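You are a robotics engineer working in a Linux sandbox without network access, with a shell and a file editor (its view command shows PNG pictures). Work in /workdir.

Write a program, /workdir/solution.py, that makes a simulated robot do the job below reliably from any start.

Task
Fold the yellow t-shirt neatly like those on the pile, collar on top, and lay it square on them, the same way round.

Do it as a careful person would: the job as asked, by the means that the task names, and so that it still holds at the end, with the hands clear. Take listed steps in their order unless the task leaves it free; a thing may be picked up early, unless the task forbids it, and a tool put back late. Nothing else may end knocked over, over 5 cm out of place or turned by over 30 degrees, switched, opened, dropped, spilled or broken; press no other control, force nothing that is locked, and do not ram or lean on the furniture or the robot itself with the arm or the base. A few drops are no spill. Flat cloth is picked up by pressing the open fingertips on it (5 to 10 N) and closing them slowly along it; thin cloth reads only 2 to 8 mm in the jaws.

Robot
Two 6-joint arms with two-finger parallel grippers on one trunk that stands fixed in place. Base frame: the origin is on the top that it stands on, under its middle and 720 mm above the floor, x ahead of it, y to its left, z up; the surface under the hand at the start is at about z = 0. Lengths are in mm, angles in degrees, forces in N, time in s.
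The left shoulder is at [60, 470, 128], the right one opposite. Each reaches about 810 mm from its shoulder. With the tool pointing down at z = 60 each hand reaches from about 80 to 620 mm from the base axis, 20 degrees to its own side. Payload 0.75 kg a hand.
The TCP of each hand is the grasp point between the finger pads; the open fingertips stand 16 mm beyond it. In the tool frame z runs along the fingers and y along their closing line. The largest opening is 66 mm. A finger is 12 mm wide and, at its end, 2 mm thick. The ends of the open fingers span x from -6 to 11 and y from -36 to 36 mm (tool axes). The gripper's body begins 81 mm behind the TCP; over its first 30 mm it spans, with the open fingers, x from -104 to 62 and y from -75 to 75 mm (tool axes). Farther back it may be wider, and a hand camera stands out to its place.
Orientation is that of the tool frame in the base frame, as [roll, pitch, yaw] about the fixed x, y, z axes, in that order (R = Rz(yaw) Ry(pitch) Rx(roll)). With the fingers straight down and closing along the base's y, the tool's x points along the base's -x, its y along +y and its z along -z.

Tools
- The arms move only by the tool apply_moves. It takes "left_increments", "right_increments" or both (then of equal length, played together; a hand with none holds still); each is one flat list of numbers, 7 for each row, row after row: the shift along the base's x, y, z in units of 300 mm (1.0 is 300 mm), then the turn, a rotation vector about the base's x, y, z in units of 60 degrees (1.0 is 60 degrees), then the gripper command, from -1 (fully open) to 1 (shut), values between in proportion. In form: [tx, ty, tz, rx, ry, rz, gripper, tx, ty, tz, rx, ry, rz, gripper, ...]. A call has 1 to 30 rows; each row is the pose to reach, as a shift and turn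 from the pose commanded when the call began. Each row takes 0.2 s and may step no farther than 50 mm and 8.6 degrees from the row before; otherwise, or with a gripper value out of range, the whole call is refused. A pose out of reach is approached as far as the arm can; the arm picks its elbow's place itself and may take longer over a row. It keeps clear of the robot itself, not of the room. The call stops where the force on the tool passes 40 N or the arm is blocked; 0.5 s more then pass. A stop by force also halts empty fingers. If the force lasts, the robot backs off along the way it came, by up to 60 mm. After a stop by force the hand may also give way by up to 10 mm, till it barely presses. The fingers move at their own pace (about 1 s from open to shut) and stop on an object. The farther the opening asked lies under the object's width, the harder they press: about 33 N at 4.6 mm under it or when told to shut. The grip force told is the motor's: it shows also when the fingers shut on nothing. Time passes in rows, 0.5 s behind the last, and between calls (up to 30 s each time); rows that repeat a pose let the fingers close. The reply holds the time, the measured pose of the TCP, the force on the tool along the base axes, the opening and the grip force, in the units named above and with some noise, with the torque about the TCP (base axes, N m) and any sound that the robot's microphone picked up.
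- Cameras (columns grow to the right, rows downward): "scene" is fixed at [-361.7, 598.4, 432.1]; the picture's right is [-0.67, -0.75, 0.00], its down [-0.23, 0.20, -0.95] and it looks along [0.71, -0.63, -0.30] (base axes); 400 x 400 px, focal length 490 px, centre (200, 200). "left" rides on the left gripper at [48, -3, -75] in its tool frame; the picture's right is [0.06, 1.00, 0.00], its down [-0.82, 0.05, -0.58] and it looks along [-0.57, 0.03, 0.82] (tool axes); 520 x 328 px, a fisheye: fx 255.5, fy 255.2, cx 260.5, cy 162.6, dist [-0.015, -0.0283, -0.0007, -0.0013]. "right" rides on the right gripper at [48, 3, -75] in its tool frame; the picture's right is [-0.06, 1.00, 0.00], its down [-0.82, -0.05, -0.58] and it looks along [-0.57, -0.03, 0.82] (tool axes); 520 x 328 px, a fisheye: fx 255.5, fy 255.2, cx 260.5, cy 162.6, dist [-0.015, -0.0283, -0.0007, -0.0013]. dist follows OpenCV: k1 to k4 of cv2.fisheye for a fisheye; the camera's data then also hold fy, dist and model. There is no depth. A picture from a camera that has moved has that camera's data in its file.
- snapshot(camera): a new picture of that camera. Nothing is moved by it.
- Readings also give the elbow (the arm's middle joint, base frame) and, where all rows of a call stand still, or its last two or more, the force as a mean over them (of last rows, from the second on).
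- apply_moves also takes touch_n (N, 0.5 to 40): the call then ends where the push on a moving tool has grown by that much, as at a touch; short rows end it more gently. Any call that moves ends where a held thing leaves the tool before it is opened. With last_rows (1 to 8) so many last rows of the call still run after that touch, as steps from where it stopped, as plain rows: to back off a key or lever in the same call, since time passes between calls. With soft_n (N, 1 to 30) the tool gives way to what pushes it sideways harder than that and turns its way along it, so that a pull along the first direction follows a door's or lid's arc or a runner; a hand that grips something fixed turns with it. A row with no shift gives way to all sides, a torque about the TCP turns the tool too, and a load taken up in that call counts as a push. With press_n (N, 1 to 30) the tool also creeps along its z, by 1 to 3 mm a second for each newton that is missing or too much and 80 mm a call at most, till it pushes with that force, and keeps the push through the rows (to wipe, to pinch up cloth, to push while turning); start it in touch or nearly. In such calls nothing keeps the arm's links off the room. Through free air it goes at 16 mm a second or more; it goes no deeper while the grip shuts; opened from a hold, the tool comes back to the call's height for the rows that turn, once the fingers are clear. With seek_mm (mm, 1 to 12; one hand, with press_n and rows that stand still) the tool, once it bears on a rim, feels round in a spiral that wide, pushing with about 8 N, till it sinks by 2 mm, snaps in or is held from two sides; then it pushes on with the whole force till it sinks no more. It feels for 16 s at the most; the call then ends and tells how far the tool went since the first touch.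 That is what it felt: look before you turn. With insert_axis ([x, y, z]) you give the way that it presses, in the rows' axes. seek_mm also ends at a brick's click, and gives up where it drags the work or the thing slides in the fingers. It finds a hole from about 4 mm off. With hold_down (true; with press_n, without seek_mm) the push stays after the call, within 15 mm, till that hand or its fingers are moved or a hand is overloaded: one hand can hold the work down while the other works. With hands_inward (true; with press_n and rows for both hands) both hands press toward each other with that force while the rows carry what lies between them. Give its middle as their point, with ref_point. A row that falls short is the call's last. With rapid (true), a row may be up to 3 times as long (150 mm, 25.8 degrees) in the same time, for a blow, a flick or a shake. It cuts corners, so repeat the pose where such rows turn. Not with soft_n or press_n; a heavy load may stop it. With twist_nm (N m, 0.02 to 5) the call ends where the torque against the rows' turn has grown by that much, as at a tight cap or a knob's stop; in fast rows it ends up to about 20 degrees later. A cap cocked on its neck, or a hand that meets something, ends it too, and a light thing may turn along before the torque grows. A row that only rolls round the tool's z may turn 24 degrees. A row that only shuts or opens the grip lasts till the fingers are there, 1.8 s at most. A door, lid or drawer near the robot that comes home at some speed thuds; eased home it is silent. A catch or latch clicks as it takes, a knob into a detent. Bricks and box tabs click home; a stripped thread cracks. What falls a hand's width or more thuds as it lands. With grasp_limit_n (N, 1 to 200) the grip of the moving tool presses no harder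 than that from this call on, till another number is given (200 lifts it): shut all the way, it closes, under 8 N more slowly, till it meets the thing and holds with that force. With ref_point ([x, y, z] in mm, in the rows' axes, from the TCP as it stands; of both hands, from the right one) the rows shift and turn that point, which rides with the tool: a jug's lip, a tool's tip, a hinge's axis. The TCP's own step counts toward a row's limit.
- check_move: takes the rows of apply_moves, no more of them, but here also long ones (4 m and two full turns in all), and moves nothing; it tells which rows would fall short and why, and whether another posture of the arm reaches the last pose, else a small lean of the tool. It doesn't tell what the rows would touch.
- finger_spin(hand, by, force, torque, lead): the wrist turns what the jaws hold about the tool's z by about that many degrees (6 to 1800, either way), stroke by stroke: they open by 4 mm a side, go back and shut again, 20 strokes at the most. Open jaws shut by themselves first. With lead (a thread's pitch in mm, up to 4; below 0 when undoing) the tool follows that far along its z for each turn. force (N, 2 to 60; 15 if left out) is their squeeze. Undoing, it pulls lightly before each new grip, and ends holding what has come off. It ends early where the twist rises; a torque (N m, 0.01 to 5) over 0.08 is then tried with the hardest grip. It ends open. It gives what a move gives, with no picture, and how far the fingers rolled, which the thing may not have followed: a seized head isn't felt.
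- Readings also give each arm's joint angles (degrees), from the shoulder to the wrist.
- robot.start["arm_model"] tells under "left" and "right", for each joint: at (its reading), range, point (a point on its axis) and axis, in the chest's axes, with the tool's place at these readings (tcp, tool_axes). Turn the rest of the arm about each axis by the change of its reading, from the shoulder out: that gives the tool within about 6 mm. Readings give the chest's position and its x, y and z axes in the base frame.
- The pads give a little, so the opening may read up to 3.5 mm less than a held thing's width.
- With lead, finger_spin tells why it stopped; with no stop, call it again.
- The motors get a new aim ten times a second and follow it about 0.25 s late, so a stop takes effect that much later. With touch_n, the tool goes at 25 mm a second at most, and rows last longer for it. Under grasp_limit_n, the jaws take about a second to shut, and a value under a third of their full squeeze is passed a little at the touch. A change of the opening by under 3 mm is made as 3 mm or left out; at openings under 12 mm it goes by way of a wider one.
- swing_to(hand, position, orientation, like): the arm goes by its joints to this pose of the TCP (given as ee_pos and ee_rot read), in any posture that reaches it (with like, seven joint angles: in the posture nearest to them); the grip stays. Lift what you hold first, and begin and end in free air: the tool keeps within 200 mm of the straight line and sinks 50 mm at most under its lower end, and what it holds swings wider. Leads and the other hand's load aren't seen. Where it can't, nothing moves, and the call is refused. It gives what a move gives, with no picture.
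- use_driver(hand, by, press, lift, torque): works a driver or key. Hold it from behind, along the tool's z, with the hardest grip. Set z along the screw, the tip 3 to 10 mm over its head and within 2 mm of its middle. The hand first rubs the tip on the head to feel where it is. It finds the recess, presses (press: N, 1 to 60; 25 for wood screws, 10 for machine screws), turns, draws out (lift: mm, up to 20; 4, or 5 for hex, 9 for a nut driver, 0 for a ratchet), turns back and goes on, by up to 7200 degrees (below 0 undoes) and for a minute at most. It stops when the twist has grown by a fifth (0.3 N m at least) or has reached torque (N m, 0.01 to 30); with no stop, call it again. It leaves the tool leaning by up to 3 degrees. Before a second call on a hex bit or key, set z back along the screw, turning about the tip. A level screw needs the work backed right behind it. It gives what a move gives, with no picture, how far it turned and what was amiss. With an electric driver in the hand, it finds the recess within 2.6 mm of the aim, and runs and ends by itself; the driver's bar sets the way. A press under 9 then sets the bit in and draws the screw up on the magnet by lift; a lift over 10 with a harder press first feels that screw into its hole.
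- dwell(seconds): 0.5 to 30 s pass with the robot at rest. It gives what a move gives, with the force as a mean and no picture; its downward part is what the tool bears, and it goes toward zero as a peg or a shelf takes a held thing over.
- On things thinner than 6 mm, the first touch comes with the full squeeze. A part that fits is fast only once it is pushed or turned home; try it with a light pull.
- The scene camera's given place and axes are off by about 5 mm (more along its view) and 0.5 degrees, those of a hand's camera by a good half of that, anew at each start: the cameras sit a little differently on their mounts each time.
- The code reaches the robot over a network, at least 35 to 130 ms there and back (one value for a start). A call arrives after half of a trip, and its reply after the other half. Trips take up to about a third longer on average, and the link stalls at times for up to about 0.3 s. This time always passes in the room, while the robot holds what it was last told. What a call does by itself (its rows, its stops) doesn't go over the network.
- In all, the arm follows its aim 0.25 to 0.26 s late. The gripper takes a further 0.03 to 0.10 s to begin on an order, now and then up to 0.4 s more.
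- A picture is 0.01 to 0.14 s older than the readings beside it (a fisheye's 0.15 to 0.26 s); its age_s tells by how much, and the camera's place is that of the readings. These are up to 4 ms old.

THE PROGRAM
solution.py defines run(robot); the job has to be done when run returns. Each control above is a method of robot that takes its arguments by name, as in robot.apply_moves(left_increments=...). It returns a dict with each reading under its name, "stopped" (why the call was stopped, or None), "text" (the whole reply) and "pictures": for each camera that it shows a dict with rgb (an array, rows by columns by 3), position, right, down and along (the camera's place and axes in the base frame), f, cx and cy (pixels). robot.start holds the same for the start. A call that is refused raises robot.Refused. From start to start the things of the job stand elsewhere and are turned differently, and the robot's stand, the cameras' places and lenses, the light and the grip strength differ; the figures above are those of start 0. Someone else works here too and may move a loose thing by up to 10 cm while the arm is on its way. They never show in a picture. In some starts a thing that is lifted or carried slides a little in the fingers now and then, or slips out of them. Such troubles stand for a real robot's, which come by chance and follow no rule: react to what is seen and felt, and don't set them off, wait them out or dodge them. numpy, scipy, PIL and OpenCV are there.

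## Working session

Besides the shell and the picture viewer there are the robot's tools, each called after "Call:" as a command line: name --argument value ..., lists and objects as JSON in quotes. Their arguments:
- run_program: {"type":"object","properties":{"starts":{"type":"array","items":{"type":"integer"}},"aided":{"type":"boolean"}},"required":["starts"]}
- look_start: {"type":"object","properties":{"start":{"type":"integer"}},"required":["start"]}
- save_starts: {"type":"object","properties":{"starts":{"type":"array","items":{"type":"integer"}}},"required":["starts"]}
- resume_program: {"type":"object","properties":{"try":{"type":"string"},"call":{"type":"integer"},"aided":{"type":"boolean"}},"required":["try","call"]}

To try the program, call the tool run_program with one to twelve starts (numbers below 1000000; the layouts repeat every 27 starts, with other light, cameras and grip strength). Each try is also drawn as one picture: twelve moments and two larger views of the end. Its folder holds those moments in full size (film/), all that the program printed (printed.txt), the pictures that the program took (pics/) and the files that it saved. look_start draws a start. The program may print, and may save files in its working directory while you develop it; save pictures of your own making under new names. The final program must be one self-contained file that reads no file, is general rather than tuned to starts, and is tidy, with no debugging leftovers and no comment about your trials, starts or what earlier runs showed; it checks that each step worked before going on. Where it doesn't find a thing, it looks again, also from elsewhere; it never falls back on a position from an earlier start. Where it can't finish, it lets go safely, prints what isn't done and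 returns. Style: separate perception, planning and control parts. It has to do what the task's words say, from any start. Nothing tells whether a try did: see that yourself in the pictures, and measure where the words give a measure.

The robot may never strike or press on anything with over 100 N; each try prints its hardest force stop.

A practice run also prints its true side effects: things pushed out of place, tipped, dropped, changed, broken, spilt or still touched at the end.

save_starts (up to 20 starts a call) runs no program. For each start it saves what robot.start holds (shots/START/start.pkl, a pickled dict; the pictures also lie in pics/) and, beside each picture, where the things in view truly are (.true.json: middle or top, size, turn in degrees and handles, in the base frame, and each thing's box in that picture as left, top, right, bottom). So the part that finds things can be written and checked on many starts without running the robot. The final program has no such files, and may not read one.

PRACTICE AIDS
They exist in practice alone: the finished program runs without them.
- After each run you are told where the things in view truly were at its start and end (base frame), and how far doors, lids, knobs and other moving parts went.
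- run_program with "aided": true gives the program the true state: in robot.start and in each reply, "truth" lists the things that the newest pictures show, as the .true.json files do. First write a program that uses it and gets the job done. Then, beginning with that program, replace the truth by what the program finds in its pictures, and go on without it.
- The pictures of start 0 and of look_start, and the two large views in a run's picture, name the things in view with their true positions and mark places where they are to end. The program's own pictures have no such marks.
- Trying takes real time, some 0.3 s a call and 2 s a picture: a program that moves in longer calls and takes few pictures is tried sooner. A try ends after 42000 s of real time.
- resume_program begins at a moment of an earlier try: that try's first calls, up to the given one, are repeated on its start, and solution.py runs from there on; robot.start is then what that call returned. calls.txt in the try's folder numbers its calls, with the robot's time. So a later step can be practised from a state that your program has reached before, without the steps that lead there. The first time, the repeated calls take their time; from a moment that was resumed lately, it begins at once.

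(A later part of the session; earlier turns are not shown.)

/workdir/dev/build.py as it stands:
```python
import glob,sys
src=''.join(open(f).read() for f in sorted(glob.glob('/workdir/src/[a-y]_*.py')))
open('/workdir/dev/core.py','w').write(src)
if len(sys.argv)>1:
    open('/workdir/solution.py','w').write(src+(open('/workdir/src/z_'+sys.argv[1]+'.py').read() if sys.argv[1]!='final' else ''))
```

```bash
cd /workdir; cat src/d_planning.py
```

```text
# ---------------------------------------------------------------------------
# Planning: free space and the hands' paths
# ---------------------------------------------------------------------------

# Balls that cover a hand: place from the fingertips in tool axes, and radius.
HAND_BALLS = np.array([
    [0, -36, -4, 8], [0, 36, -4, 8], [0, -42, -55, 18], [0, 42, -55, 18],
    [0, -52, -112, 26], [0, 0, -112, 28], [0, 52, -112, 26], [45, 0, -100, 22],
    [-76, 0, -130, 32], [-35, 0, -140, 32], [0, 0, -165, 36], [0, 0, -215, 36]], float)
BALL_RADII = np.r_[HAND_BALLS[:, 3], [30.0] * 4]
FINGER_BALLS = 4
ROBOT_MARGINS = np.r_[[10.0] * 2, [15.0] * 10, [26.0] * 4]
BALL_TRAVEL = np.outer(np.sign(HAND_BALLS[:, 1]) * (np.arange(len(HAND_BALLS)) < FINGER_BALLS), [0.0, 0.5, 0.0])
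ELBOW_RADIUS, HAND_GAP = 55.0, 30.0
HOVER, PILE_MARGIN = 45.0, 30.0

# A waypoint: the turn counts from the pinch, the pace is in mm a row, and a rest ends a leg.
# `flipped` tells how far the pinched cloth is turned over; `lean` tips the tool.
# The fingers let go with the last waypoint's `opening`.
Way = namedtuple("Way", "point height turn pace rest flipped lean opening",
                 defaults=(0.0, 40.0, False, 0.0, (0.0, 0.0), PINCH_OPENING))
Stance = namedtuple("Stance", "cost closing yaw tilt")
Path = namedtuple("Path", "tips tools")
Carry = namedtuple("Carry", "grips paths paces rests opening")


def balls(links, opening=FULL_OPENING):
    places = HAND_BALLS[:, :3] + np.multiply.outer(opening - FULL_OPENING, BALL_TRAVEL)
    hand = links.tip[..., None, :] + places @ np.swapaxes(links.tool, -1, -2)
    share = np.array([0.15, 0.3, 0.45, 0.6])[:, None]
    forearm = links.wrist[..., None, :] * (1 - share) + links.elbow[..., None, :] * share
    return np.concatenate([hand, forearm], -2)


def gap_between(first, second, opening=FULL_OPENING):
    """The free distance between two arms' hands and forearms."""
    distances = length(balls(first, opening)[..., :, None, :] - balls(second, opening)[..., None, :, :])
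    return (distances - BALL_RADII[:, None] - BALL_RADII).min((-1, -2))


def swept(grip):
    return grip.point + grip.sweep * unit(grip.closing)


def cant(grip):
    """How far the hand tips so that its inner finger stands as much higher as the cloth is thick."""
    return np.degrees(grip.thickness / grip.opening)


def pinching_tool(grip, stance):
    lean = np.asarray(stance.tilt)[..., None] * unit(stance.yaw) + cant(grip) * unit(stance.closing)
    return tool_axes(stance.yaw, lean)


def view_pose(hand, tip, lean, spin):
    toward = outward(hand, tip)
    return np.array(tip, float), tool_axes(toward + SIDE[hand] * spin, lean * unit(toward))


class Room:
    """What the hands keep clear of: the table, the walls and the pile."""

    def __init__(self):
        self.walls = unit(np.array([-90.0, 90.0])), np.full(2, LEAST_SIDE_ROOM)
        self.pile, self.pile_top = None, 0.0

    def wall_distance(self, xy):
        normals, distances = self.walls
        return (distances - xy @ normals.T).min(-1)

    def surface(self, xy, margin=0.0):
        if self.pile is None:
            return np.zeros(np.shape(xy)[:-1])
        return self.pile_top * (self.pile.distance(xy) < margin)

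    def clearance(self, links, opening=FULL_OPENING):
        """The least free distance round an arm; only the fingers may touch down."""
        centres = balls(links, opening)
        xy, z = centres[..., :2], centres[..., 2]
        free = self.wall_distance(xy) - 10.0 - BALL_RADII
        above = z - self.surface(xy, BALL_RADII) - BALL_RADII
        elbow = self.wall_distance(links.elbow[..., :2]) - ELBOW_RADIUS
        return np.min([free.min(-1), above[..., FINGER_BALLS:].min(-1), elbow], 0)


class Planner:
    """Chooses how the hands stand to pinch the cloth and how they lean as they carry it."""

    LEANS = np.arange(-45.0, 101.0, 5.0)

    def __init__(self, arms, room):
        self.arms, self.room = arms, room

    def links(self, hand, tips, tools):
        return self.arms[hand].links(self.arms[hand].joints(tips, tools))

    def clearance(self, hand, joints, opening=FULL_OPENING):
        """The least free distance round an arm. The robot keeps off its own body by the joints as they are read."""
        body = robot_distance(balls(forward(hand, joints), opening)) - BALL_RADII - ROBOT_MARGINS
        return np.minimum(body.min(-1), self.room.clearance(self.arms[hand].links(joints), opening))

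    def feasible(self, hand, tips, tools, opening=FULL_OPENING):
        joints = self.arms[hand].joints(tips, tools)
        return (joint_margin(joints) > 0) & (self.clearance(hand, joints, opening) > 0)

    def stances(self, hand, grip, floor):
        """The stances in which the hand can pinch, best first."""
        skew, flip, tilt = (grid.ravel() for grid in np.meshgrid(
            np.arange(-90.0, 90.0, 10.0), [0.0, 180.0], np.arange(-42.0, 43.0, 7.0)))
        yaw = grip.closing - 90.0 + skew + flip
        tools = pinching_tool(grip, Stance(0.0, grip.closing + skew, yaw, tilt))
        usable = np.all([self.feasible(hand, at_height(grip.point, floor + z), tools) for z in (0.0, HOVER)], 0)
        usable &= np.abs(skew) <= grip.skew
        cost = (np.abs(skew) + np.maximum(np.abs(skew) - 45.0, 0.0) + 0.5 * np.abs(tilt) + tilt ** 2 / 300.0
                + 7.0 * (1.0 - unit(yaw - grip.inward)[:, 0]))
        order = np.flatnonzero(usable)[np.argsort(cost[usable])]
        return [Stance(cost[i], grip.closing + skew[i], yaw[i], tilt[i]) for i in order]

    def path(self, hand, grip, stance, samples, openings, other_arm=None):
        """The path through the samples that leans the tool as little as the arm and the other arm allow, or None."""
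        tips = samples[:, :3].copy()
        tips[0, :2] = grip.point + grip.sweep * unit(stance.closing)
        yaws = stance.yaw + samples[:, 3] + samples[:, 4] * wrap(2 * (grip.over - stance.closing))
        travelled = np.r_[0.0, np.cumsum(length(np.diff(tips, axis=0)))]
        kept = (np.clip(1.0 - travelled / 300.0, float(grip.steady), 1.0)[:, None] * stance.tilt * unit(yaws)
                + cant(grip) * unit(stance.closing + samples[:, 3]) + samples[:, 5:])
        radial = unit(outward(hand, tips))
        tools = tool_axes(yaws[:, None], kept[:, None] + self.LEANS[:, None] * radial[:, None])
        cost = np.where(self.feasible(hand, tips[:, None], tools, openings[:, None]), np.abs(self.LEANS), np.inf)
        if other_arm:
            gap = gap_between(self.links(hand, tips[:, None], tools), Links(*(part[:, None] for part in other_arm)),
                              openings[:, None])
            cost += np.maximum(HAND_GAP + 6.0 - gap, 0.0) ** 2
        change = np.abs(self.LEANS[:, None] - self.LEANS)
        change = np.where(change <= 10.0, change ** 2, np.inf)
        total, choices = np.where(self.LEANS == 0.0, 0.0, np.inf), []
        for row in cost[1:]:
            choices.append((total + change).argmin(1))
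            total = (total + change).min(1) + row
        if not np.isfinite(total.min()):
            return None
        steps = [total.argmin()]
        for choice in reversed(choices):
            steps.append(choice[steps[-1]])
        leans = self.LEANS[steps[::-1]]
        leans = np.where(leans < 0.0, leans, ndimage.maximum_filter1d(leans, 3))
        leans = ndimage.uniform_filter1d(leans, 3)
        leans[0] = 0.0
        path = Path(tips, tool_axes(yaws, kept + leans[:, None] * radial))
        joints = self.arms[hand].joints(*path)
        return path if np.abs(np.diff(joints, axis=0)).max() < 30.0 and joint_margin(joints).min() > -3.0 else None

    def carry(self, grips, ways):
        """Plan pinching as `grips` tell and going along `ways`; the last leg is that of the opened hands."""
        floors = {hand: float(self.room.surface(grip.point, PILE_MARGIN)) + grip.thickness / 2
                  for hand, grip in grips.items()}
        marks = {hand: np.array([[*swept(grip), floors[hand], 0.0, 0.0, 0.0, 0.0]]
                                + [[*way.point, way.height, way.turn, way.flipped, *way.lean] for way in ways[hand]])
                 for hand, grip in grips.items()}
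        stretches = np.max([length(np.diff(mark, axis=0) * [1, 1, 1, 3, 200, 3, 3]) for mark in marks.values()], 0)
        counts = np.ceil(stretches / 20.0 + 1e-6).astype(int)
        stops = np.r_[0, np.cumsum(counts)]
        samples = {hand: np.stack([np.interp(np.arange(stops[-1] + 1), stops, column) for column in mark.T], -1)
                   for hand, mark in marks.items()}
        lead = next(iter(ways.values()))
        paces = np.repeat([way.pace for way in lead], counts)
        rests = [0] + [stop for stop, way in zip(stops[1:], lead) if way.rest]
        openings = np.where(np.arange(stops[-1] + 1) < rests[-2], 12.0, lead[-1].opening)

        @functools.lru_cache(None)
        def alone(hand, stance):
            return self.path(hand, grips[hand], stance, samples[hand], openings)

        def pinch_poses(hand, stance):
            tips, tools = alone(hand, stance)
            return Path(np.array([at_height(grips[hand].point, floors[hand]), tips[0]]), tools[[0, 0]])

        def together(choice):
            paths = {hand: alone(hand, stance) for hand, stance in choice.items()}
            for other, hand in itertools.permutations(grips, 2):
                if not self.apart(paths, openings):
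                    paths[hand] = self.path(hand, grips[hand], choice[hand], samples[hand], openings,
                                            self.links(other, *paths[other])) or paths[hand]
            return paths if self.apart(paths, openings) else None

        stances = [[(hand, stance) for stance in self.stances(hand, grips[hand], floors[hand])[:60]] for hand in grips]
        choices = sorted(itertools.product(*stances), key=lambda choice: sum(stance.cost for _, stance in choice))
        possible = (dict(choice) for choice in choices if all(alone(*entry) for entry in choice)
                    and self.apart({entry[0]: pinch_poses(*entry) for entry in choice}, np.array([FULL_OPENING, 12.0])))
        best, least = None, np.inf
        for choice in itertools.islice(possible, 40):
            cost = sum(stance.cost for stance in choice.values())
            if cost >= least:
                break
            paths = together(choice)
            if paths:
                leans = np.degrees(np.arccos([min(-path.tools[rests[-2], 2, 2], 1.0) for path in paths.values()]))
                cost += np.sum(np.maximum(leans - 45.0, 0.0))
                if cost < least:
                    best, least = Carry(grips, paths, paces, rests, lead[-1].opening), cost
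        if best is None:
            raise Unreachable("the hands cannot reach that far")
        return best

    def apart(self, paths, opening=FULL_OPENING):
        links = [self.links(hand, *path) for hand, path in paths.items()]
        return len(links) < 2 or gap_between(*links, opening).min() > HAND_GAP

    def parked(self, hand):
        return self.arms[hand].joints(*view_pose(hand, (340, 380 * SIDE[hand], 280), 15, 90))

    def leg(self, starts, ends):
        """How crowded a straight joint move of both arms is, and its paths, with the hands' spins timed best."""
        share = np.linspace(0.0, 1.0, 31)[:, None]
        timings = [np.hstack([share] * 5 + [spin])
                   for spin in (share, np.minimum(2 * share, 1.0), np.maximum(2 * share - 1, 0.0))]
        options = [[starts[hand] + timing * (ends[hand] - starts[hand]) for timing in timings] for hand in HANDS]

        def crowding(pair):
            links = [self.arms[hand].links(joints) for hand, joints in zip(HANDS, pair)]
            spare = [gap_between(*links) - HAND_GAP, *map(self.clearance, HANDS, pair)]
            return (np.minimum(spare, 0.0) ** 2).sum()

        best = min(itertools.product(*options), key=crowding)
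        return crowding(best), best

    def route(self, starts, ends):
        """Joint paths of both arms through free air: at once, one after the other, or with one parked between."""
        detours = [[]] + [[{**starts, hand: ends[hand]}] for hand in HANDS] \
            + [[{**pose, hand: self.parked(hand)} for pose in (starts, ends)] for hand in HANDS]
        routes = []
        for stops in detours:
            legs = [self.leg(*pair) for pair in zip([starts] + stops, stops + [ends])]
            routes.append((sum(crowding for crowding, _ in legs), [paths for _, paths in legs]))
            if routes[-1][0] < 50.0:
                break
        return dict(zip(HANDS, np.concatenate(min(routes, key=lambda route: route[0])[1], 1)))


# ---------------------------------------------------------------------------
# Planning: what to do with the cloth
# ---------------------------------------------------------------------------

REACH = 725.0
PINCH_DEPTH = 14.0
SLEEVE_GAP = 446.0
SLEEVE_HANG, HEM_HANG = 315.0, 410.0
SAG, DRAWN = 100.0, 105.0
LET_GO, RETREAT = 5.0, 60.0
FOLD_ROUND = 10.0
AHEAD = 7.0
RELEASE_OPENING, COMB = 30.0, 24.0


def choose_placement(room, width):
    """Where the flat shirt is to lie so that the hands reach all its folds with most to spare."""
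    x, y, toward = (grid.ravel() for grid in np.meshgrid(
        np.arange(240.0, 480.0, 8.0), np.arange(-20.0, 240.0, 8.0), np.arange(85.0, 128.0, 2.5)))
    centres = np.stack([x, y], -1)
    axes = unit(np.stack([toward - 90.0, toward], -1))

    def place(*points):
        return centres[:, None] + np.array(points) @ axes

    def reach(hand, *points):
        return REACH - length(place(*points) - SHOULDER[hand][:2])

    near = np.array([-1, 1])
    hem, sleeve = HEM + PINCH_DEPTH * unit(135.0), SLEEVE + PINCH_DEPTH * unit(195.0)
    hung = hem + [0.0, HEM_HANG + 20.0]
    outline = place(*SHIRT.points[::3])
    margins = [reach("right", hem, hem * near), reach("left", sleeve),
               reach("left", [width / 2 - 12.0, hem[1]]) + 15.0, reach("right", [12.0 - width / 2, 185.0]),
               room.wall_distance(place(hem, sleeve)) - 45.0,
               room.pile.distance(outline) - 5.0, room.pile.distance(place(hem * near)) - 45.0,
               length(outline) - POST_FOOT_RADIUS - 20.0, length(place(sleeve * near)) - 125.0,
               reach("right", hung * near) - 10.0]
    best = np.hstack(margins).min(1).argmax()
    return Shape(centres[best], toward[best])


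def letting_go(last, floor, comb=(0.0, 0.0)):
    """Come to rest over the end of a way, open, move on by `comb` to flatten the pinched cloth, and rise."""
    last = last._replace(height=floor + LET_GO, pace=22.0, rest=False)
    combed = last._replace(point=last.point + comb)
    return [last._replace(rest=True), combed, combed._replace(height=floor + RETREAT, pace=40.0, rest=True)]


def dragging(room, grip, escape, extra_turn, trail):
    """Pull a corner out toward `escape`, let the shirt hang from it and draw it `trail` far over the table."""
    start = np.array([260.0, -10.0])
    toward = next((angle for angle in np.arange(50.0, 90.0, 2.0)
                   if room.wall_distance(start + trail * unit(angle)) > 110.0), 90.0)
    turn, forth = wrap(toward + 180.0 - grip.inward) + extra_turn, unit(toward)
    clear = grip.point + 80.0 * unit(escape)
    floor = float(room.surface(grip.point, PILE_MARGIN))
    return [Way(grip.point + 20.0 * unit(escape), 2 * floor + 35.0), Way(clear, 3 * floor + 100.0),
            Way(0.8 * clear + 0.2 * start, 300.0, 0.4 * turn, 45.0), Way(start, 520.0, turn, 45.0, True),
            Way(start + 60.0 * forth, 450.0, turn, 35.0), Way(start + (trail - 40.0) * forth, 60.0, turn, 45.0),
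            *letting_go(Way(start + trail * forth, 0.0, turn), 0.0)]


def span(points):
    """The middle, heading and length of the line from the right hand's point to the left's."""
    across = points["left"] - points["right"]
    return points["right"] + across / 2, 90.0 + wrap(heading(across) - 90.0), length(across)


def hanging(room, grips, tops, height, closings=None, flipped=0.0, lean=np.zeros(2)):
    """Lift the cloth with both hands until it hangs free, and bring them over `tops`.

    The hands end up tipped by `lean`, and closing along `closings` if they are given.
    """
    first, last = span({hand: swept(grip) for hand, grip in grips.items()}), span(tops)
    ways = {}
    for hand, grip in grips.items():
        turn = last[1] - first[1]
        if closings:
            turn += wrap(2 * (closings[hand] - grip.closing - turn)) / 2
        ways[hand] = [Way(swept(grip), float(room.surface(grip.point, PILE_MARGIN)) + 40.0, pace=30.0,
                          flipped=0.2 * flipped)]
        for share, lift, pace in [(0.1, 0.55, 45.0), (0.3, 0.95, 45.0), (0.57, 1.0, 45.0), (0.85, 1.0, 45.0),
                                  (1.0, 1.0, 20.0)]:
            middle, across, gap = (a + share * (b - a) for a, b in zip(first, last))
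            ways[hand].append(Way(middle + SIDE[hand] * gap / 2 * unit(across), lift * height, share * turn,
                                  pace, share == 1.0, 0.5 * flipped, share * lean))
    return ways


def laying(room, grips, ends, toward, hang, drag, closings=None, flipped=0.0):
    """Let the shirt hang from both hands, and draw it out on the table along `toward` to end at `ends`."""
    forth = unit(toward)
    ways = hanging(room, grips, {hand: end - (hang + drag - 20.0) * forth for hand, end in ends.items()},
                   hang + 25.0, closings, flipped)
    for hand, way in ways.items():
        low = Way(ends[hand] - (drag + 25.0) * forth, 40.0, way[-1].turn, flipped=flipped)
        way += [way[-1]._replace(point=way[-1].point + 45.0 * forth, height=hang - 13.0, rest=False),
                low, *letting_go(low._replace(point=ends[hand]), 0.0)]
    return ways


def lowering(first, last, forth, hang, floor):
    """Lay cloth that hangs at one waypoint down along `forth` up to another, without pulling it over its bed."""
    back = length(last.point - first.point)
    return [Way(last.point - min((1.0 - ahead) * hang, back) * forth, floor + rise * hang, last.turn, 30.0, False,
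                first.flipped + ahead * (last.flipped - first.flipped),
                first.lean + ahead * np.subtract(last.lean, first.lean))
            for ahead, rise in [(0.0, 1.0), (0.3, 0.78), (0.6, 0.52), (0.85, 0.28)]]


def stacking(room, grips, packet, dodge, comb):
    """Let the folded shirt hang from its collar's end, and lay it on the pile from its folded edge on.

    Tipped by `dodge`, the hands hold the folded edge farther out and so keep off the robot's post.
    """
    forth = unit(room.pile.heading)
    spots = {hand: packet.local(swept(grip)) for hand, grip in grips.items()}
    hang = np.mean([spot[1] for spot in spots.values()]) + packet.length / 2

    def spare(point):
        return robot_distance(at_height(point, room.pile_top)) - 22.0 - RELEASE_OPENING / 2

    aside = np.clip(spare(room.pile.place(spots["right"])), -12.0, 0.0)
    ends = {hand: room.pile.place(spot + [aside, AHEAD]) for hand, spot in spots.items()}
    ways = hanging(room, grips, {hand: end - (0.8 - dodge / 100.0) * hang * forth for hand, end in ends.items()},
                   room.pile_top + hang + 15.0, lean=-dodge * forth)
    for hand, way in ways.items():
        last = Way(ends[hand], 0.0, way[-1].turn, lean=min(20.0 - dodge, 0.0) * forth, opening=RELEASE_OPENING)
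        stroke = np.clip(spare(last.point), 0.0, comb) * -unit(grips[hand].closing + last.turn)
        way += [*lowering(way[-1], last, forth, hang - 10.0, room.pile_top + 5.0),
                *letting_go(last, room.pile_top + 12.0, stroke)]
    return ways


def halving(grip, strip, size):
    """Lift the strip by a shoulder, which draws its hem within easy reach, and lay the shoulder on the hem.

    The upper half comes out `size` long.
    """
    forth, start = -unit(strip.heading), swept(grip)
    across, along = strip.local(start)
    upper = size - (strip.length / 2 - along)
    top = Way(start - 10.0 * forth, SAG + DRAWN, pace=35.0, rest=True, flipped=0.5)
    aside = 6.0 * np.sign(across) * unit(strip.heading - 90.0)
    last = Way(start + aside + (2 * upper + FOLD_ROUND - DRAWN) * forth, 0.0, flipped=1.0)
    return [Way(top.point, 40.0, pace=30.0, flipped=0.2), top,
            *lowering(top, last, forth, upper, 10.0), *letting_go(last, 12.0, 45.0 * forth)]


def folding(grip, frame, fold):
    """A low arc that rolls the cloth over until its folded edge lies on the fold line."""
    beyond, normal = beyond_fold(frame.local(grip.point), *fold)
    start, end = swept(grip), grip.point + (2 * beyond - 4.0) * (frame.place(-normal) - frame.centre)
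    top = min(37.0 + 0.28 * length(end - start), 90.0)
    arc = [(0.06, 0.55, 0.2), (0.25, 0.9, 0.45), (0.5, 1.0, 0.7), (0.75, 0.85, 0.9), (0.93, 0.6, 1.0)]
    return [*(Way(start + share * (end - start), rise * top, pace=32.0, flipped=flipped)
              for share, rise, flipped in arc), *letting_go(Way(end, 0.0, flipped=1.0), 7.0)]
```

```bash
cd /workdir; python3 dev/build.py final; wc solution.py; head -40 solution.py; tail -15 solution.py; awk 'length>120' solution.py | wc -l; grep -n "open(\|pickle\|import" solution.py; cp solution.py dev/solution_B.py; cp -r src src_B
```

```text
 1716 10010 85927 solution.py
"""Fold the yellow t-shirt like those on the pile and lay it square on them.

The shirt is drawn out of its heap, spread face down, folded at both sides and
in half, and carried to the pile. After every step the hands let go and their
cameras look at the result. Lengths are in mm and angles in degrees.
"""
import contextlib
import functools
import itertools
from collections import namedtuple

import cv2
import numpy as np
from scipy import ndimage
from scipy.optimize import least_squares
from scipy.spatial.transform import Rotation


class Setback(Exception):
    """A step did not work."""


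class Unreachable(Setback):
    """A step cannot be done from where things lie; nothing has moved."""


# ---------------------------------------------------------------------------
# Geometry and kinematics
# ---------------------------------------------------------------------------

HANDS = ("left", "right")
SIDE = {"left": 1, "right": -1}
SHOULDER = {hand: np.array([60.0, 470.0 * SIDE[hand], 128.0]) for hand in HANDS}
UPPER_ARM = np.array([59.5, 0.0, 300.0])
FOREARM = 300.0
WRIST_TO_TIP = 215.7
TCP_TO_TIP = 16.0
FULL_OPENING = 66.0
JOINT_LOW = np.array([-170.0, -100.0, 28.0, -160.0, 12.0, -172.0])
JOINT_HIGH = np.array([170.0, 68.0, 172.0, 160.0, 123.0, 172.0])
            if isinstance(trouble, Unreachable):
                self.enter(self.spread)
        self.hands.let_go()


def run(robot):
    job = Job(robot)
    while job.stage and job.steps_left:
        job.step()
    if job.stage:
        print("Not done: the yellow t-shirt has not been folded and laid on the pile.")
    elif job.flaw:
        print("Not done: the yellow t-shirt is on the pile, but", job.flaw + ".")
    else:
        print("The yellow t-shirt lies neatly folded on the pile.")
0
7:import contextlib
8:import functools
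9:import itertools
10:from collections import namedtuple
12:import cv2
13:import numpy as np
14:from scipy import ndimage
15:from scipy.optimize import least_squares
16:from scipy.spatial.transform import Rotation
```

Call:
run_program --starts '[108,109,113,114,120,122,127,129,130,132,133,134]' --aided false

```text
start 108: the program ran to its end; ended at 858 s after 479 calls; force stops 0; side effects: none; picture: runs/034_start108/film.png
truly, at the start (base frame, mm): yellow t-shirt middle [143.0, 121.0, 22.0], its own corners (two of the hem, then the upper outer ends) [[96.0, 91.0, 3.0], [146.0, 127.0, 2.0], [184.0, 64.0, 1.0], [84.0, 229.0, 1.0]], the middle of its top edge [184.0, 162.0, 2.0], 22% lying open; folded t-shirt middle [153.0, -220.0, 31.0], turned -62.0 degrees; folded t-shirt middle [155.0, -232.0, 10.0], turned -65.0 degrees
truly, at the end (base frame, mm): yellow t-shirt middle [142.0, -217.0, 59.0], its own corners (two of the hem, then the upper outer ends) [[146.0, -152.0, 47.0], [196.0, -213.0, 45.0], [190.0, -254.0, 59.0], [132.0, -203.0, 47.0]], the middle of its top edge [246.0, -160.0, 43.0], 27% lying open; folded t-shirt middle [153.0, -218.0, 31.0], turned -62.0 degrees; folded t-shirt middle [155.0, -230.0, 10.0], turned -65.0 degrees
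truly, parts that move: spice box lid flap turns from 90 (shut) to 0 (open) degrees: 0 at the start, 0 to 0 on the way, 0 at the end; spice box lid turns from 90 (shut) to 0 (open) degrees: 0 at the start, 0 to 0 on the way, 0 at the end; spice box left lid wing turns from 90 (shut) to 0 (open) degrees: 0 at the start, 0 to 0 on the way, 0 at the end; spice box back wall turns from 90 (shut) to 0 (open) degrees: -0 at the start, -0 to -0 on the way, -0 at the end; spice box left back ear turns from 90 (shut) to 0 (open) degrees: 0 at the start, 0 to 0 on the way, 0 at the end; spice box left side turns from 90 (shut) to 0 (open) degrees: -0 at the start, -0 to -0 on the way, -0 at the end
Trailing the shirt from a corner
Laying it out by two corners
Laying it out by its hem
Folding in a side
Folding in a side
Folding it in half
Starting again: the folded shirt measures 214 by 234 mm
Trailing the shirt from a corner
Laying it out by two corners
Laying it out by two corners
Laying it out by its hem
Laying it out by two corners
Laying it out by its hem
Setback: a hand fell short of its path
Laying it out by its hem
Setback: a hand fell short of its path
Laying it out by its hem
Laying it out by two corners
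Laying it out by its hem
Folding in a side
Folding in a side
Folding it in half
Laying it on the pile
It measures 182 by 236 mm, and its edges lie within 16 mm of the pile's
The yellow t-shirt lies neatly folded on the pile.

start 109: the program ran to its end; ended at 714 s after 431 calls; force stops 0; side effects: none; picture: runs/034_start109/film.png
truly, at the start (base frame, mm): yellow t-shirt middle [163.0, 173.0, 22.0], its own corners (two of the hem, then the upper outer ends) [[120.0, 137.0, 3.0], [166.0, 179.0, 2.0], [211.0, 121.0, 1.0], [92.0, 273.0, 2.0]], the middle of its top edge [199.0, 218.0, 2.0], 22% lying open; folded t-shirt middle [124.0, -203.0, 31.0], turned -59.0 degrees; folded t-shirt middle [127.0, -214.0, 10.0], turned -62.0 degrees
truly, at the end (base frame, mm): yellow t-shirt middle [120.0, -207.0, 58.0], its own corners (two of the hem, then the upper outer ends) [[166.0, -128.0, 43.0], [184.0, -191.0, 48.0], [129.0, -219.0, 54.0], [141.0, -221.0, 56.0]], the middle of its top edge [211.0, -136.0, 43.0], 27% lying open; folded t-shirt middle [124.0, -203.0, 31.0], turned -59.0 degrees; folded t-shirt middle [127.0, -214.0, 10.0], turned -62.0 degrees
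truly, parts that move: spice box lid flap turns from 90 (shut) to 0 (open) degrees: 0 at the start, 0 to 0 on the way, 0 at the end; spice box lid turns from 90 (shut) to 0 (open) degrees: 0 at the start, 0 to 0 on the way, 0 at the end; spice box left lid wing turns from 90 (shut) to 0 (open) degrees: 0 at the start, 0 to 0 on the way, 0 at the end
Trailing the shirt from a corner
Laying it out by two corners
Laying it out by its hem
Folding in a side
Folding in a side
Folding it in half
Starting again: the folded shirt is lumpy
Trailing the shirt from a corner
Laying it out by two corners
Laying it out by its hem
Trailing the shirt from a corner
Laying it out by two corners
Laying it out by its hem
Folding in a side
Folding in a side
Folding it in half
Laying it on the pile
It measures 188 by 223 mm, and its edges lie within 10 mm of the pile's
The yellow t-shirt lies neatly folded on the pile.

start 113: the program ran to its end; ended at 520 s after 282 calls; force stops 0; side effects: none; picture: runs/034_start113/film.png
truly, at the start (base frame, mm): yellow t-shirt middle [55.0, 201.0, 22.0], its own corners (two of the hem, then the upper outer ends) [[0.0, 188.0, 3.0], [60.0, 205.0, 2.0], [75.0, 133.0, 1.0], [34.0, 322.0, 2.0]], the middle of its top edge [107.0, 226.0, 2.0], 22% lying open
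truly, at the end (base frame, mm): yellow t-shirt middle [39.0, -185.0, 59.0], its own corners (two of the hem, then the upper outer ends) [[108.0, -125.0, 45.0], [96.0, -250.0, 51.0], [32.0, -218.0, 51.0], [75.0, -112.0, 58.0]], the middle of its top edge [158.0, -204.0, 43.0], 27% lying open; folded t-shirt middle [52.0, -181.0, 31.0], turned -104.0 degrees; folded t-shirt middle [48.0, -191.0, 10.0], turned -106.0 degrees
truly, parts that move: spice box lid flap turns from 90 (shut) to 0 (open) degrees: 0 at the start, 0 to 0 on the way, 0 at the end; spice box right lid wing turns from 90 (shut) to 0 (open) degrees: 0 at the start, 0 to 0 on the way, 0 at the end; spice box lid turns from 90 (shut) to 0 (open) degrees: 0 at the start, 0 to 0 on the way, 0 at the end; spice box left lid wing turns from 90 (shut) to 0 (open) degrees: 0 at the start, 0 to 0 on the way, 0 at the end; spice box right back ear turns from 90 (shut) to 0 (open) degrees: 0 at the start, 0 to 0 on the way, 0 at the end; spice box back wall turns from 90 (shut) to 0 (open) degrees: -0 at the start, -0 to -0 on the way, -0 at the end; spice box right side turns from 90 (shut) to 0 (open) degrees: -0 at the start, -0 to -0 on the way, -0 at the end; spice box left back ear turns from 90 (shut) to 0 (open) degrees: 0 at the start, 0 to 0 on the way, 0 at the end
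Trailing the shirt from a corner
Laying it out by two corners
Laying it out by its hem
Laying it out by two corners
Laying it out by its hem
Laying it out by two corners
Laying it out by its hem
Folding in a side
Folding in a side
Folding it in half
Laying it on the pile
It measures 194 by 222 mm, and its edges lie within 6 mm of the pile's
The yellow t-shirt lies neatly folded on the pile.

start 114: the simulator could not run this start; take another

start 120: the program ran to its end; ended at 329 s after 207 calls; force stops 0; side effects: none; picture: runs/034_start120/film.png
truly, at the start (base frame, mm): yellow t-shirt middle [182.0, 72.0, 22.0], its own corners (two of the hem, then the upper outer ends) [[136.0, 42.0, 3.0], [186.0, 78.0, 2.0], [224.0, 16.0, 1.0], [122.0, 179.0, 2.0]], the middle of its top edge [223.0, 114.0, 2.0], 22% lying open; folded t-shirt middle [153.0, -246.0, 31.0], turned -99.0 degrees; folded t-shirt middle [150.0, -260.0, 10.0], turned -102.0 degrees
truly, at the end (base frame, mm): yellow t-shirt middle [138.0, -243.0, 57.0], its own corners (two of the hem, then the upper outer ends) [[208.0, -190.0, 54.0], [189.0, -304.0, 49.0], [144.0, -307.0, 58.0], [129.0, -224.0, 46.0]], the middle of its top edge [268.0, -259.0, 43.0], 28% lying open; folded t-shirt middle [154.0, -245.0, 31.0], turned -98.0 degrees; folded t-shirt middle [151.0, -259.0, 10.0], turned -101.0 degrees
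Trailing the shirt from a corner
Laying it out by two corners
Laying it out by its hem
Folding in a side
Folding in a side
Folding it in half
Laying it on the pile
It measures 188 by 236 mm, and its edges lie within 7 mm of the pile's
The yellow t-shirt lies neatly folded on the pile.

start 122: the program ran to its end; ended at 1897 s after 1018 calls; force stops 0; side effects: none; picture: runs/034_start122/film.png
truly, at the start (base frame, mm): yellow t-shirt middle [41.0, 182.0, 22.0], its own corners (two of the hem, then the upper outer ends) [[-14.0, 182.0, 3.0], [48.0, 186.0, 2.0], [46.0, 112.0, 1.0], [49.0, 305.0, 2.0]], the middle of its top edge [98.0, 195.0, 2.0], 22% lying open
truly, at the end (base frame, mm): yellow t-shirt middle [365.0, 85.0, 10.0], its own corners (two of the hem, then the upper outer ends) [[300.0, 149.0, 2.0], [499.0, 294.0, 15.0], [169.0, 206.0, 1.0], [490.0, -146.0, 8.0]], the middle of its top edge [252.0, -41.0, 2.0], 64% lying open
truly, parts that move: spice box right lid wing turns from 90 (shut) to 0 (open) degrees: 0 at the start, 0 to 0 on the way, 0 at the end; spice box lid flap turns from 90 (shut) to 0 (open) degrees: 0 at the start, 0 to 0 on the way, 0 at the end; spice box lid turns from 90 (shut) to 0 (open) degrees: 0 at the start, 0 to 0 on the way, 0 at the end; spice box right back ear turns from 90 (shut) to 0 (open) degrees: 0 at the start, 0 to 0 on the way, 0 at the end; spice box left lid wing turns from 90 (shut) to 0 (open) degrees: 0 at the start, 0 to 0 on the way, 0 at the end; spice box back wall turns from 90 (shut) to 0 (open) degrees: -0 at the start, -0 to -0 on the way, -0 at the end; spice box right side turns from 90 (shut) to 0 (open) degrees: -0 at the start, -0 to -0 on the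 way, -0 at the end; spice box right front ear turns from 90 (shut) to 0 (open) degrees: -0 at the start, -0 to -0 on the way, -0 at the end
Trailing the shirt from a corner
Laying it out by two corners
Laying it out by its hem
Laying it out by two corners
Laying it out by its hem
Folding in a side
Folding in a side
Folding it in half
Laying it on the pile
Starting again: the folded shirt measures 238 by 195 mm
Trailing the shirt from a corner
Laying it out by two corners
Laying it out by two corners
Laying it out by two corners
Laying it out by its hem
Folding in a side
Folding in a side
Setback: the hands cannot reach the shirt as it lies
Trailing the shirt from a corner
Laying it out by two corners
Laying it out by two corners
Laying it out by its hem
Laying it out by two corners
Laying it out by its hem
Folding in a side
Folding in a side
Folding it in half
Starting again: the folded shirt measures 241 by 221 mm
Trailing the shirt from a corner
Laying it out by two corners
Laying it out by two corners
Laying it out by its hem
Laying it out by two corners
Laying it out by two corners
Laying it out by its hem
Laying it out by two corners
Laying it out by two corners
Laying it out by two corners
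Laying it out by two corners
Trailing the shirt from a corner
Laying it out by two corners
Laying it out by two corners
Laying it out by two corners
Trailing the shirt from a corner
Laying it out by two corners
Not done: the yellow t-shirt has not been folded and laid on the pile.

start 127: the program ran to its end; ended at 338 s after 207 calls; force stops 0; side effects: none; picture: runs/034_start127/film.png
truly, at the start (base frame, mm): yellow t-shirt middle [229.0, 130.0, 22.0], its own corners (two of the hem, then the upper outer ends) [[175.0, 112.0, 3.0], [233.0, 135.0, 2.0], [254.0, 64.0, 1.0], [198.0, 249.0, 1.0]], the middle of its top edge [278.0, 159.0, 2.0], 22% lying open; folded t-shirt middle [84.0, -214.0, 31.0], turned -87.0 degrees; folded t-shirt middle [85.0, -222.0, 10.0], turned -90.0 degrees
truly, at the end (base frame, mm): yellow t-shirt middle [68.0, -222.0, 58.0], its own corners (two of the hem, then the upper outer ends) [[139.0, -137.0, 47.0], [133.0, -262.0, 45.0], [59.0, -248.0, 57.0], [48.0, -218.0, 52.0]], the middle of its top edge [204.0, -212.0, 42.0], 29% lying open; folded t-shirt middle [85.0, -214.0, 31.0], turned -87.0 degrees; folded t-shirt middle [85.0, -222.0, 10.0], turned -90.0 degrees
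Trailing the shirt from a corner
Laying it out by two corners
Laying it out by its hem
Folding in a side
Folding in a side
Folding it in half
Laying it on the pile
It measures 192 by 244 mm, and its edges lie within 15 mm of the pile's
The yellow t-shirt lies neatly folded on the pile.

start 129: the simulator could not run this start; take another

start 130: the program ran to its end; ended at 1248 s after 740 calls; force stops 0; side effects: none; picture: runs/034_start130/film.png
truly, at the start (base frame, mm): yellow t-shirt middle [108.0, 158.0, 22.0], its own corners (two of the hem, then the upper outer ends) [[61.0, 128.0, 3.0], [111.0, 164.0, 2.0], [149.0, 101.0, 1.0], [49.0, 266.0, 1.0]], the middle of its top edge [149.0, 199.0, 2.0], 22% lying open; folded t-shirt middle [70.0, -258.0, 31.0], turned -99.0 degrees; folded t-shirt middle [67.0, -271.0, 10.0], turned -101.0 degrees
truly, at the end (base frame, mm): yellow t-shirt middle [66.0, -251.0, 59.0], its own corners (two of the hem, then the upper outer ends) [[145.0, -218.0, 45.0], [124.0, -320.0, 45.0], [66.0, -312.0, 70.0], [93.0, -191.0, 61.0]], the middle of its top edge [182.0, -257.0, 43.0], 26% lying open; folded t-shirt middle [81.0, -249.0, 31.0], turned -102.0 degrees; folded t-shirt middle [77.0, -260.0, 10.0], turned -104.0 degrees
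truly, parts that move: spice box lid flap turns from 90 (shut) to 0 (open) degrees: 0 at the start, 0 to 0 on the way, 0 at the end; spice box right lid wing turns from 90 (shut) to 0 (open) degrees: 0 at the start, 0 to 0 on the way, 0 at the end; spice box lid turns from 90 (shut) to 0 (open) degrees: 0 at the start, 0 to 0 on the way, 0 at the end; spice box left lid wing turns from 90 (shut) to 0 (open) degrees: 0 at the start, 0 to 0 on the way, 0 at the end; spice box right back ear turns from 90 (shut) to 0 (open) degrees: 0 at the start, 0 to 0 on the way, 0 at the end; spice box back wall turns from 90 (shut) to 0 (open) degrees: -0 at the start, -0 to -0 on the way, -0 at the end; spice box left back ear turns from 90 (shut) to 0 (open) degrees: 0 at the start, 0 to 0 on the way, 0 at the end; spice box left side turns from 90 (shut) to 0 (open) degrees: -0 at the start, -0 to -0 on the way, -0 at the end
Trailing the shirt from a corner
Laying it out by two corners
Laying it out by its hem
Folding in a side
Folding in a side
Folding it in half
Laying it on the pile
Starting again: the folded shirt is not square
Trailing the shirt from a corner
Laying it out by two corners
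Laying it out by its hem
Folding in a side
Folding in a side
Folding it in half
Starting again: the folded shirt measures 235 by 229 mm
Trailing the shirt from a corner
Laying it out by two corners
Laying it out by its hem
Trailing the shirt from a corner
Laying it out by two corners
Laying it out by its hem
Folding in a side
Folding in a side
Folding it in half
Laying it on the pile
Starting again: the folded shirt is not square
Trailing the shirt from a corner
Laying it out by two corners
Laying it out by its hem
Folding in a side
Folding in a side
Folding it in half
Laying it on the pile
It measures 198 by 222 mm, and its edges lie within 10 mm of the pile's
The yellow t-shirt lies neatly folded on the pile.

start 132: the program ran to its end; ended at 331 s after 210 calls; force stops 0; side effects: none; picture: runs/034_start132/film.png
truly, at the start (base frame, mm): yellow t-shirt middle [170.0, 23.0, 22.0], its own corners (two of the hem, then the upper outer ends) [[115.0, 15.0, 3.0], [175.0, 27.0, 2.0], [184.0, -46.0, 1.0], [160.0, 145.0, 2.0]], the middle of its top edge [224.0, 43.0, 2.0], 22% lying open; folded t-shirt middle [129.0, -215.0, 31.0], turned -103.0 degrees; folded t-shirt middle [126.0, -226.0, 10.0], turned -105.0 degrees
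truly, at the end (base frame, mm): yellow t-shirt middle [124.0, -219.0, 58.0], its own corners (two of the hem, then the upper outer ends) [[208.0, -158.0, 47.0], [181.0, -262.0, 46.0], [116.0, -230.0, 55.0], [157.0, -220.0, 54.0]], the middle of its top edge [243.0, -256.0, 39.0], 27% lying open; folded t-shirt middle [129.0, -215.0, 31.0], turned -103.0 degrees; folded t-shirt middle [126.0, -226.0, 10.0], turned -105.0 degrees
Trailing the shirt from a corner
Laying it out by two corners
Laying it out by its hem
Folding in a side
Folding in a side
Folding it in half
Laying it on the pile
It measures 191 by 230 mm, and its edges lie within 12 mm of the pile's
The yellow t-shirt lies neatly folded on the pile.

start 133: the program ran to its end; ended at 369 s after 209 calls; force stops 0; side effects: none; picture: runs/034_start133/film.png
truly, at the start (base frame, mm): yellow t-shirt middle [143.0, 204.0, 22.0], its own corners (two of the hem, then the upper outer ends) [[92.0, 183.0, 3.0], [148.0, 209.0, 2.0], [174.0, 140.0, 1.0], [104.0, 321.0, 2.0]], the middle of its top edge [191.0, 237.0, 2.0], 22% lying open; folded t-shirt middle [79.0, -225.0, 31.0], turned -87.0 degrees; folded t-shirt middle [79.0, -232.0, 10.0], turned -90.0 degrees
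truly, at the end (base frame, mm): yellow t-shirt middle [67.0, -222.0, 57.0], its own corners (two of the hem, then the upper outer ends) [[150.0, -151.0, 44.0], [130.0, -261.0, 45.0], [56.0, -235.0, 54.0], [40.0, -204.0, 46.0]], the middle of its top edge [192.0, -213.0, 44.0], 29% lying open; folded t-shirt middle [79.0, -225.0, 31.0], turned -87.0 degrees; folded t-shirt middle [79.0, -232.0, 10.0], turned -90.0 degrees
truly, parts that move: spice box lid flap turns from 90 (shut) to 0 (open) degrees: 0 at the start, 0 to 0 on the way, 0 at the end; spice box lid turns from 90 (shut) to 0 (open) degrees: 0 at the start, 0 to 0 on the way, 0 at the end; spice box left lid wing turns from 90 (shut) to 0 (open) degrees: 0 at the start, 0 to 0 on the way, 0 at the end; spice box back wall turns from 90 (shut) to 0 (open) degrees: -0 at the start, -0 to -0 on the way, -0 at the end; spice box left back ear turns from 90 (shut) to 0 (open) degrees: 0 at the start, 0 to 0 on the way, 0 at the end; spice box left side turns from 90 (shut) to 0 (open) degrees: -0 at the start, -0 to -0 on the way, -0 at the end
Trailing the shirt from a corner
Laying it out by two corners
Laying it out by its hem
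Folding in a side
Folding in a side
Folding it in half
Laying it on the pile
It measures 207 by 224 mm, and its edges lie within 11 mm of the pile's
The yellow t-shirt lies neatly folded on the pile.

start 134: the program ran to its end; ended at 1699 s after 1025 calls; force stops 0; side effects: none; picture: runs/034_start134/film.png
truly, at the start (base frame, mm): yellow t-shirt middle [168.0, 104.0, 22.0], its own corners (two of the hem, then the upper outer ends) [[112.0, 101.0, 3.0], [174.0, 108.0, 2.0], [175.0, 34.0, 1.0], [170.0, 227.0, 2.0]], the middle of its top edge [223.0, 119.0, 2.0], 22% lying open; folded t-shirt middle [117.0, -207.0, 31.0], turned -61.0 degrees; folded t-shirt middle [120.0, -219.0, 10.0], turned -63.0 degrees
truly, at the end (base frame, mm): yellow t-shirt middle [109.0, -204.0, 57.0], its own corners (two of the hem, then the upper outer ends) [[164.0, -128.0, 49.0], [184.0, -222.0, 47.0], [160.0, -236.0, 60.0], [97.0, -229.0, 47.0]], the middle of its top edge [220.0, -143.0, 43.0], 27% lying open; folded t-shirt middle [126.0, -207.0, 31.0], turned -64.0 degrees; folded t-shirt middle [128.0, -218.0, 10.0], turned -67.0 degrees
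Trailing the shirt from a corner
Laying it out by two corners
Laying it out by its hem
Folding in a side
Folding in a side
Folding it in half
Laying it on the pile
Starting again: the folded shirt is not square
Trailing the shirt from a corner
Laying it out by two corners
Laying it out by its hem
Folding in a side
Folding in a side
Folding it in half
Starting again: the folded shirt measures 236 by 227 mm
Trailing the shirt from a corner
Laying it out by two corners
Laying it out by its hem
Folding in a side
Folding in a side
Folding it in half
Laying it on the pile
Starting again: the folded shirt is not square
Trailing the shirt from a corner
Laying it out by two corners
Laying it out by its hem
Folding in a side
Folding in a side
Folding it in half
Starting again: the folded shirt measures 212 by 218 mm
Trailing the shirt from a corner
Laying it out by two corners
Laying it out by two corners
Laying it out by two corners
Trailing the shirt from a corner
Laying it out by two corners
Laying it out by two corners
Laying it out by two corners
Laying it out by its hem
Folding in a side
Folding in a side
Folding it in half
Laying it on the pile
It measures 186 by 226 mm, and its edges lie within 6 mm of the pile's
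The yellow t-shirt lies neatly folded on the pile.
```

```bash
cd /workdir/runs; ls -d 034*; ls 034_start120; ls 034_start120/film 034_start120/pics | head -40; for d in 034*; do echo $d $(stat -c %y $d/printed.txt | cut -c12-19); done
```

```text
034_start108
034_start109
034_start113
034_start114
034_start120
034_start122
034_start127
034_start129
034_start130
034_start132
034_start133
034_start134
calls.txt
film
film.png
pics
printed.txt
solution.py
034_start120/film:
00_0s.png
01_19s.png
02_49s.png
03_67s.png
04_91s.png
05_110s.png
06_125s.png
07_153s.png
08_182s.png
09_224s.png
10_276s.png
11_329s.png

034_start120/pics:
000_left.json
000_left.png
000_right.json
000_right.png
000_scene.json
000_scene.png
002_left.json
002_left.png
003_right.json
003_right.png
006_left.json
006_left.png
007_right.json
007_right.png
009_left.json
009_left.png
010_right.json
010_right.png
013_left.json
013_left.png
014_right.json
014_right.png
016_left.json
016_left.png
017_right.json
034_start108 06:27:49
034_start109 06:11:50
034_start113 05:34:11
034_start114 04:37:11
034_start120 04:58:29
034_start122 09:00:04
034_start127 05:00:32
034_start129 04:38:16
034_start130 07:28:02
034_start132 04:57:23
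034_start133 05:09:09
034_start134 08:18:06
```

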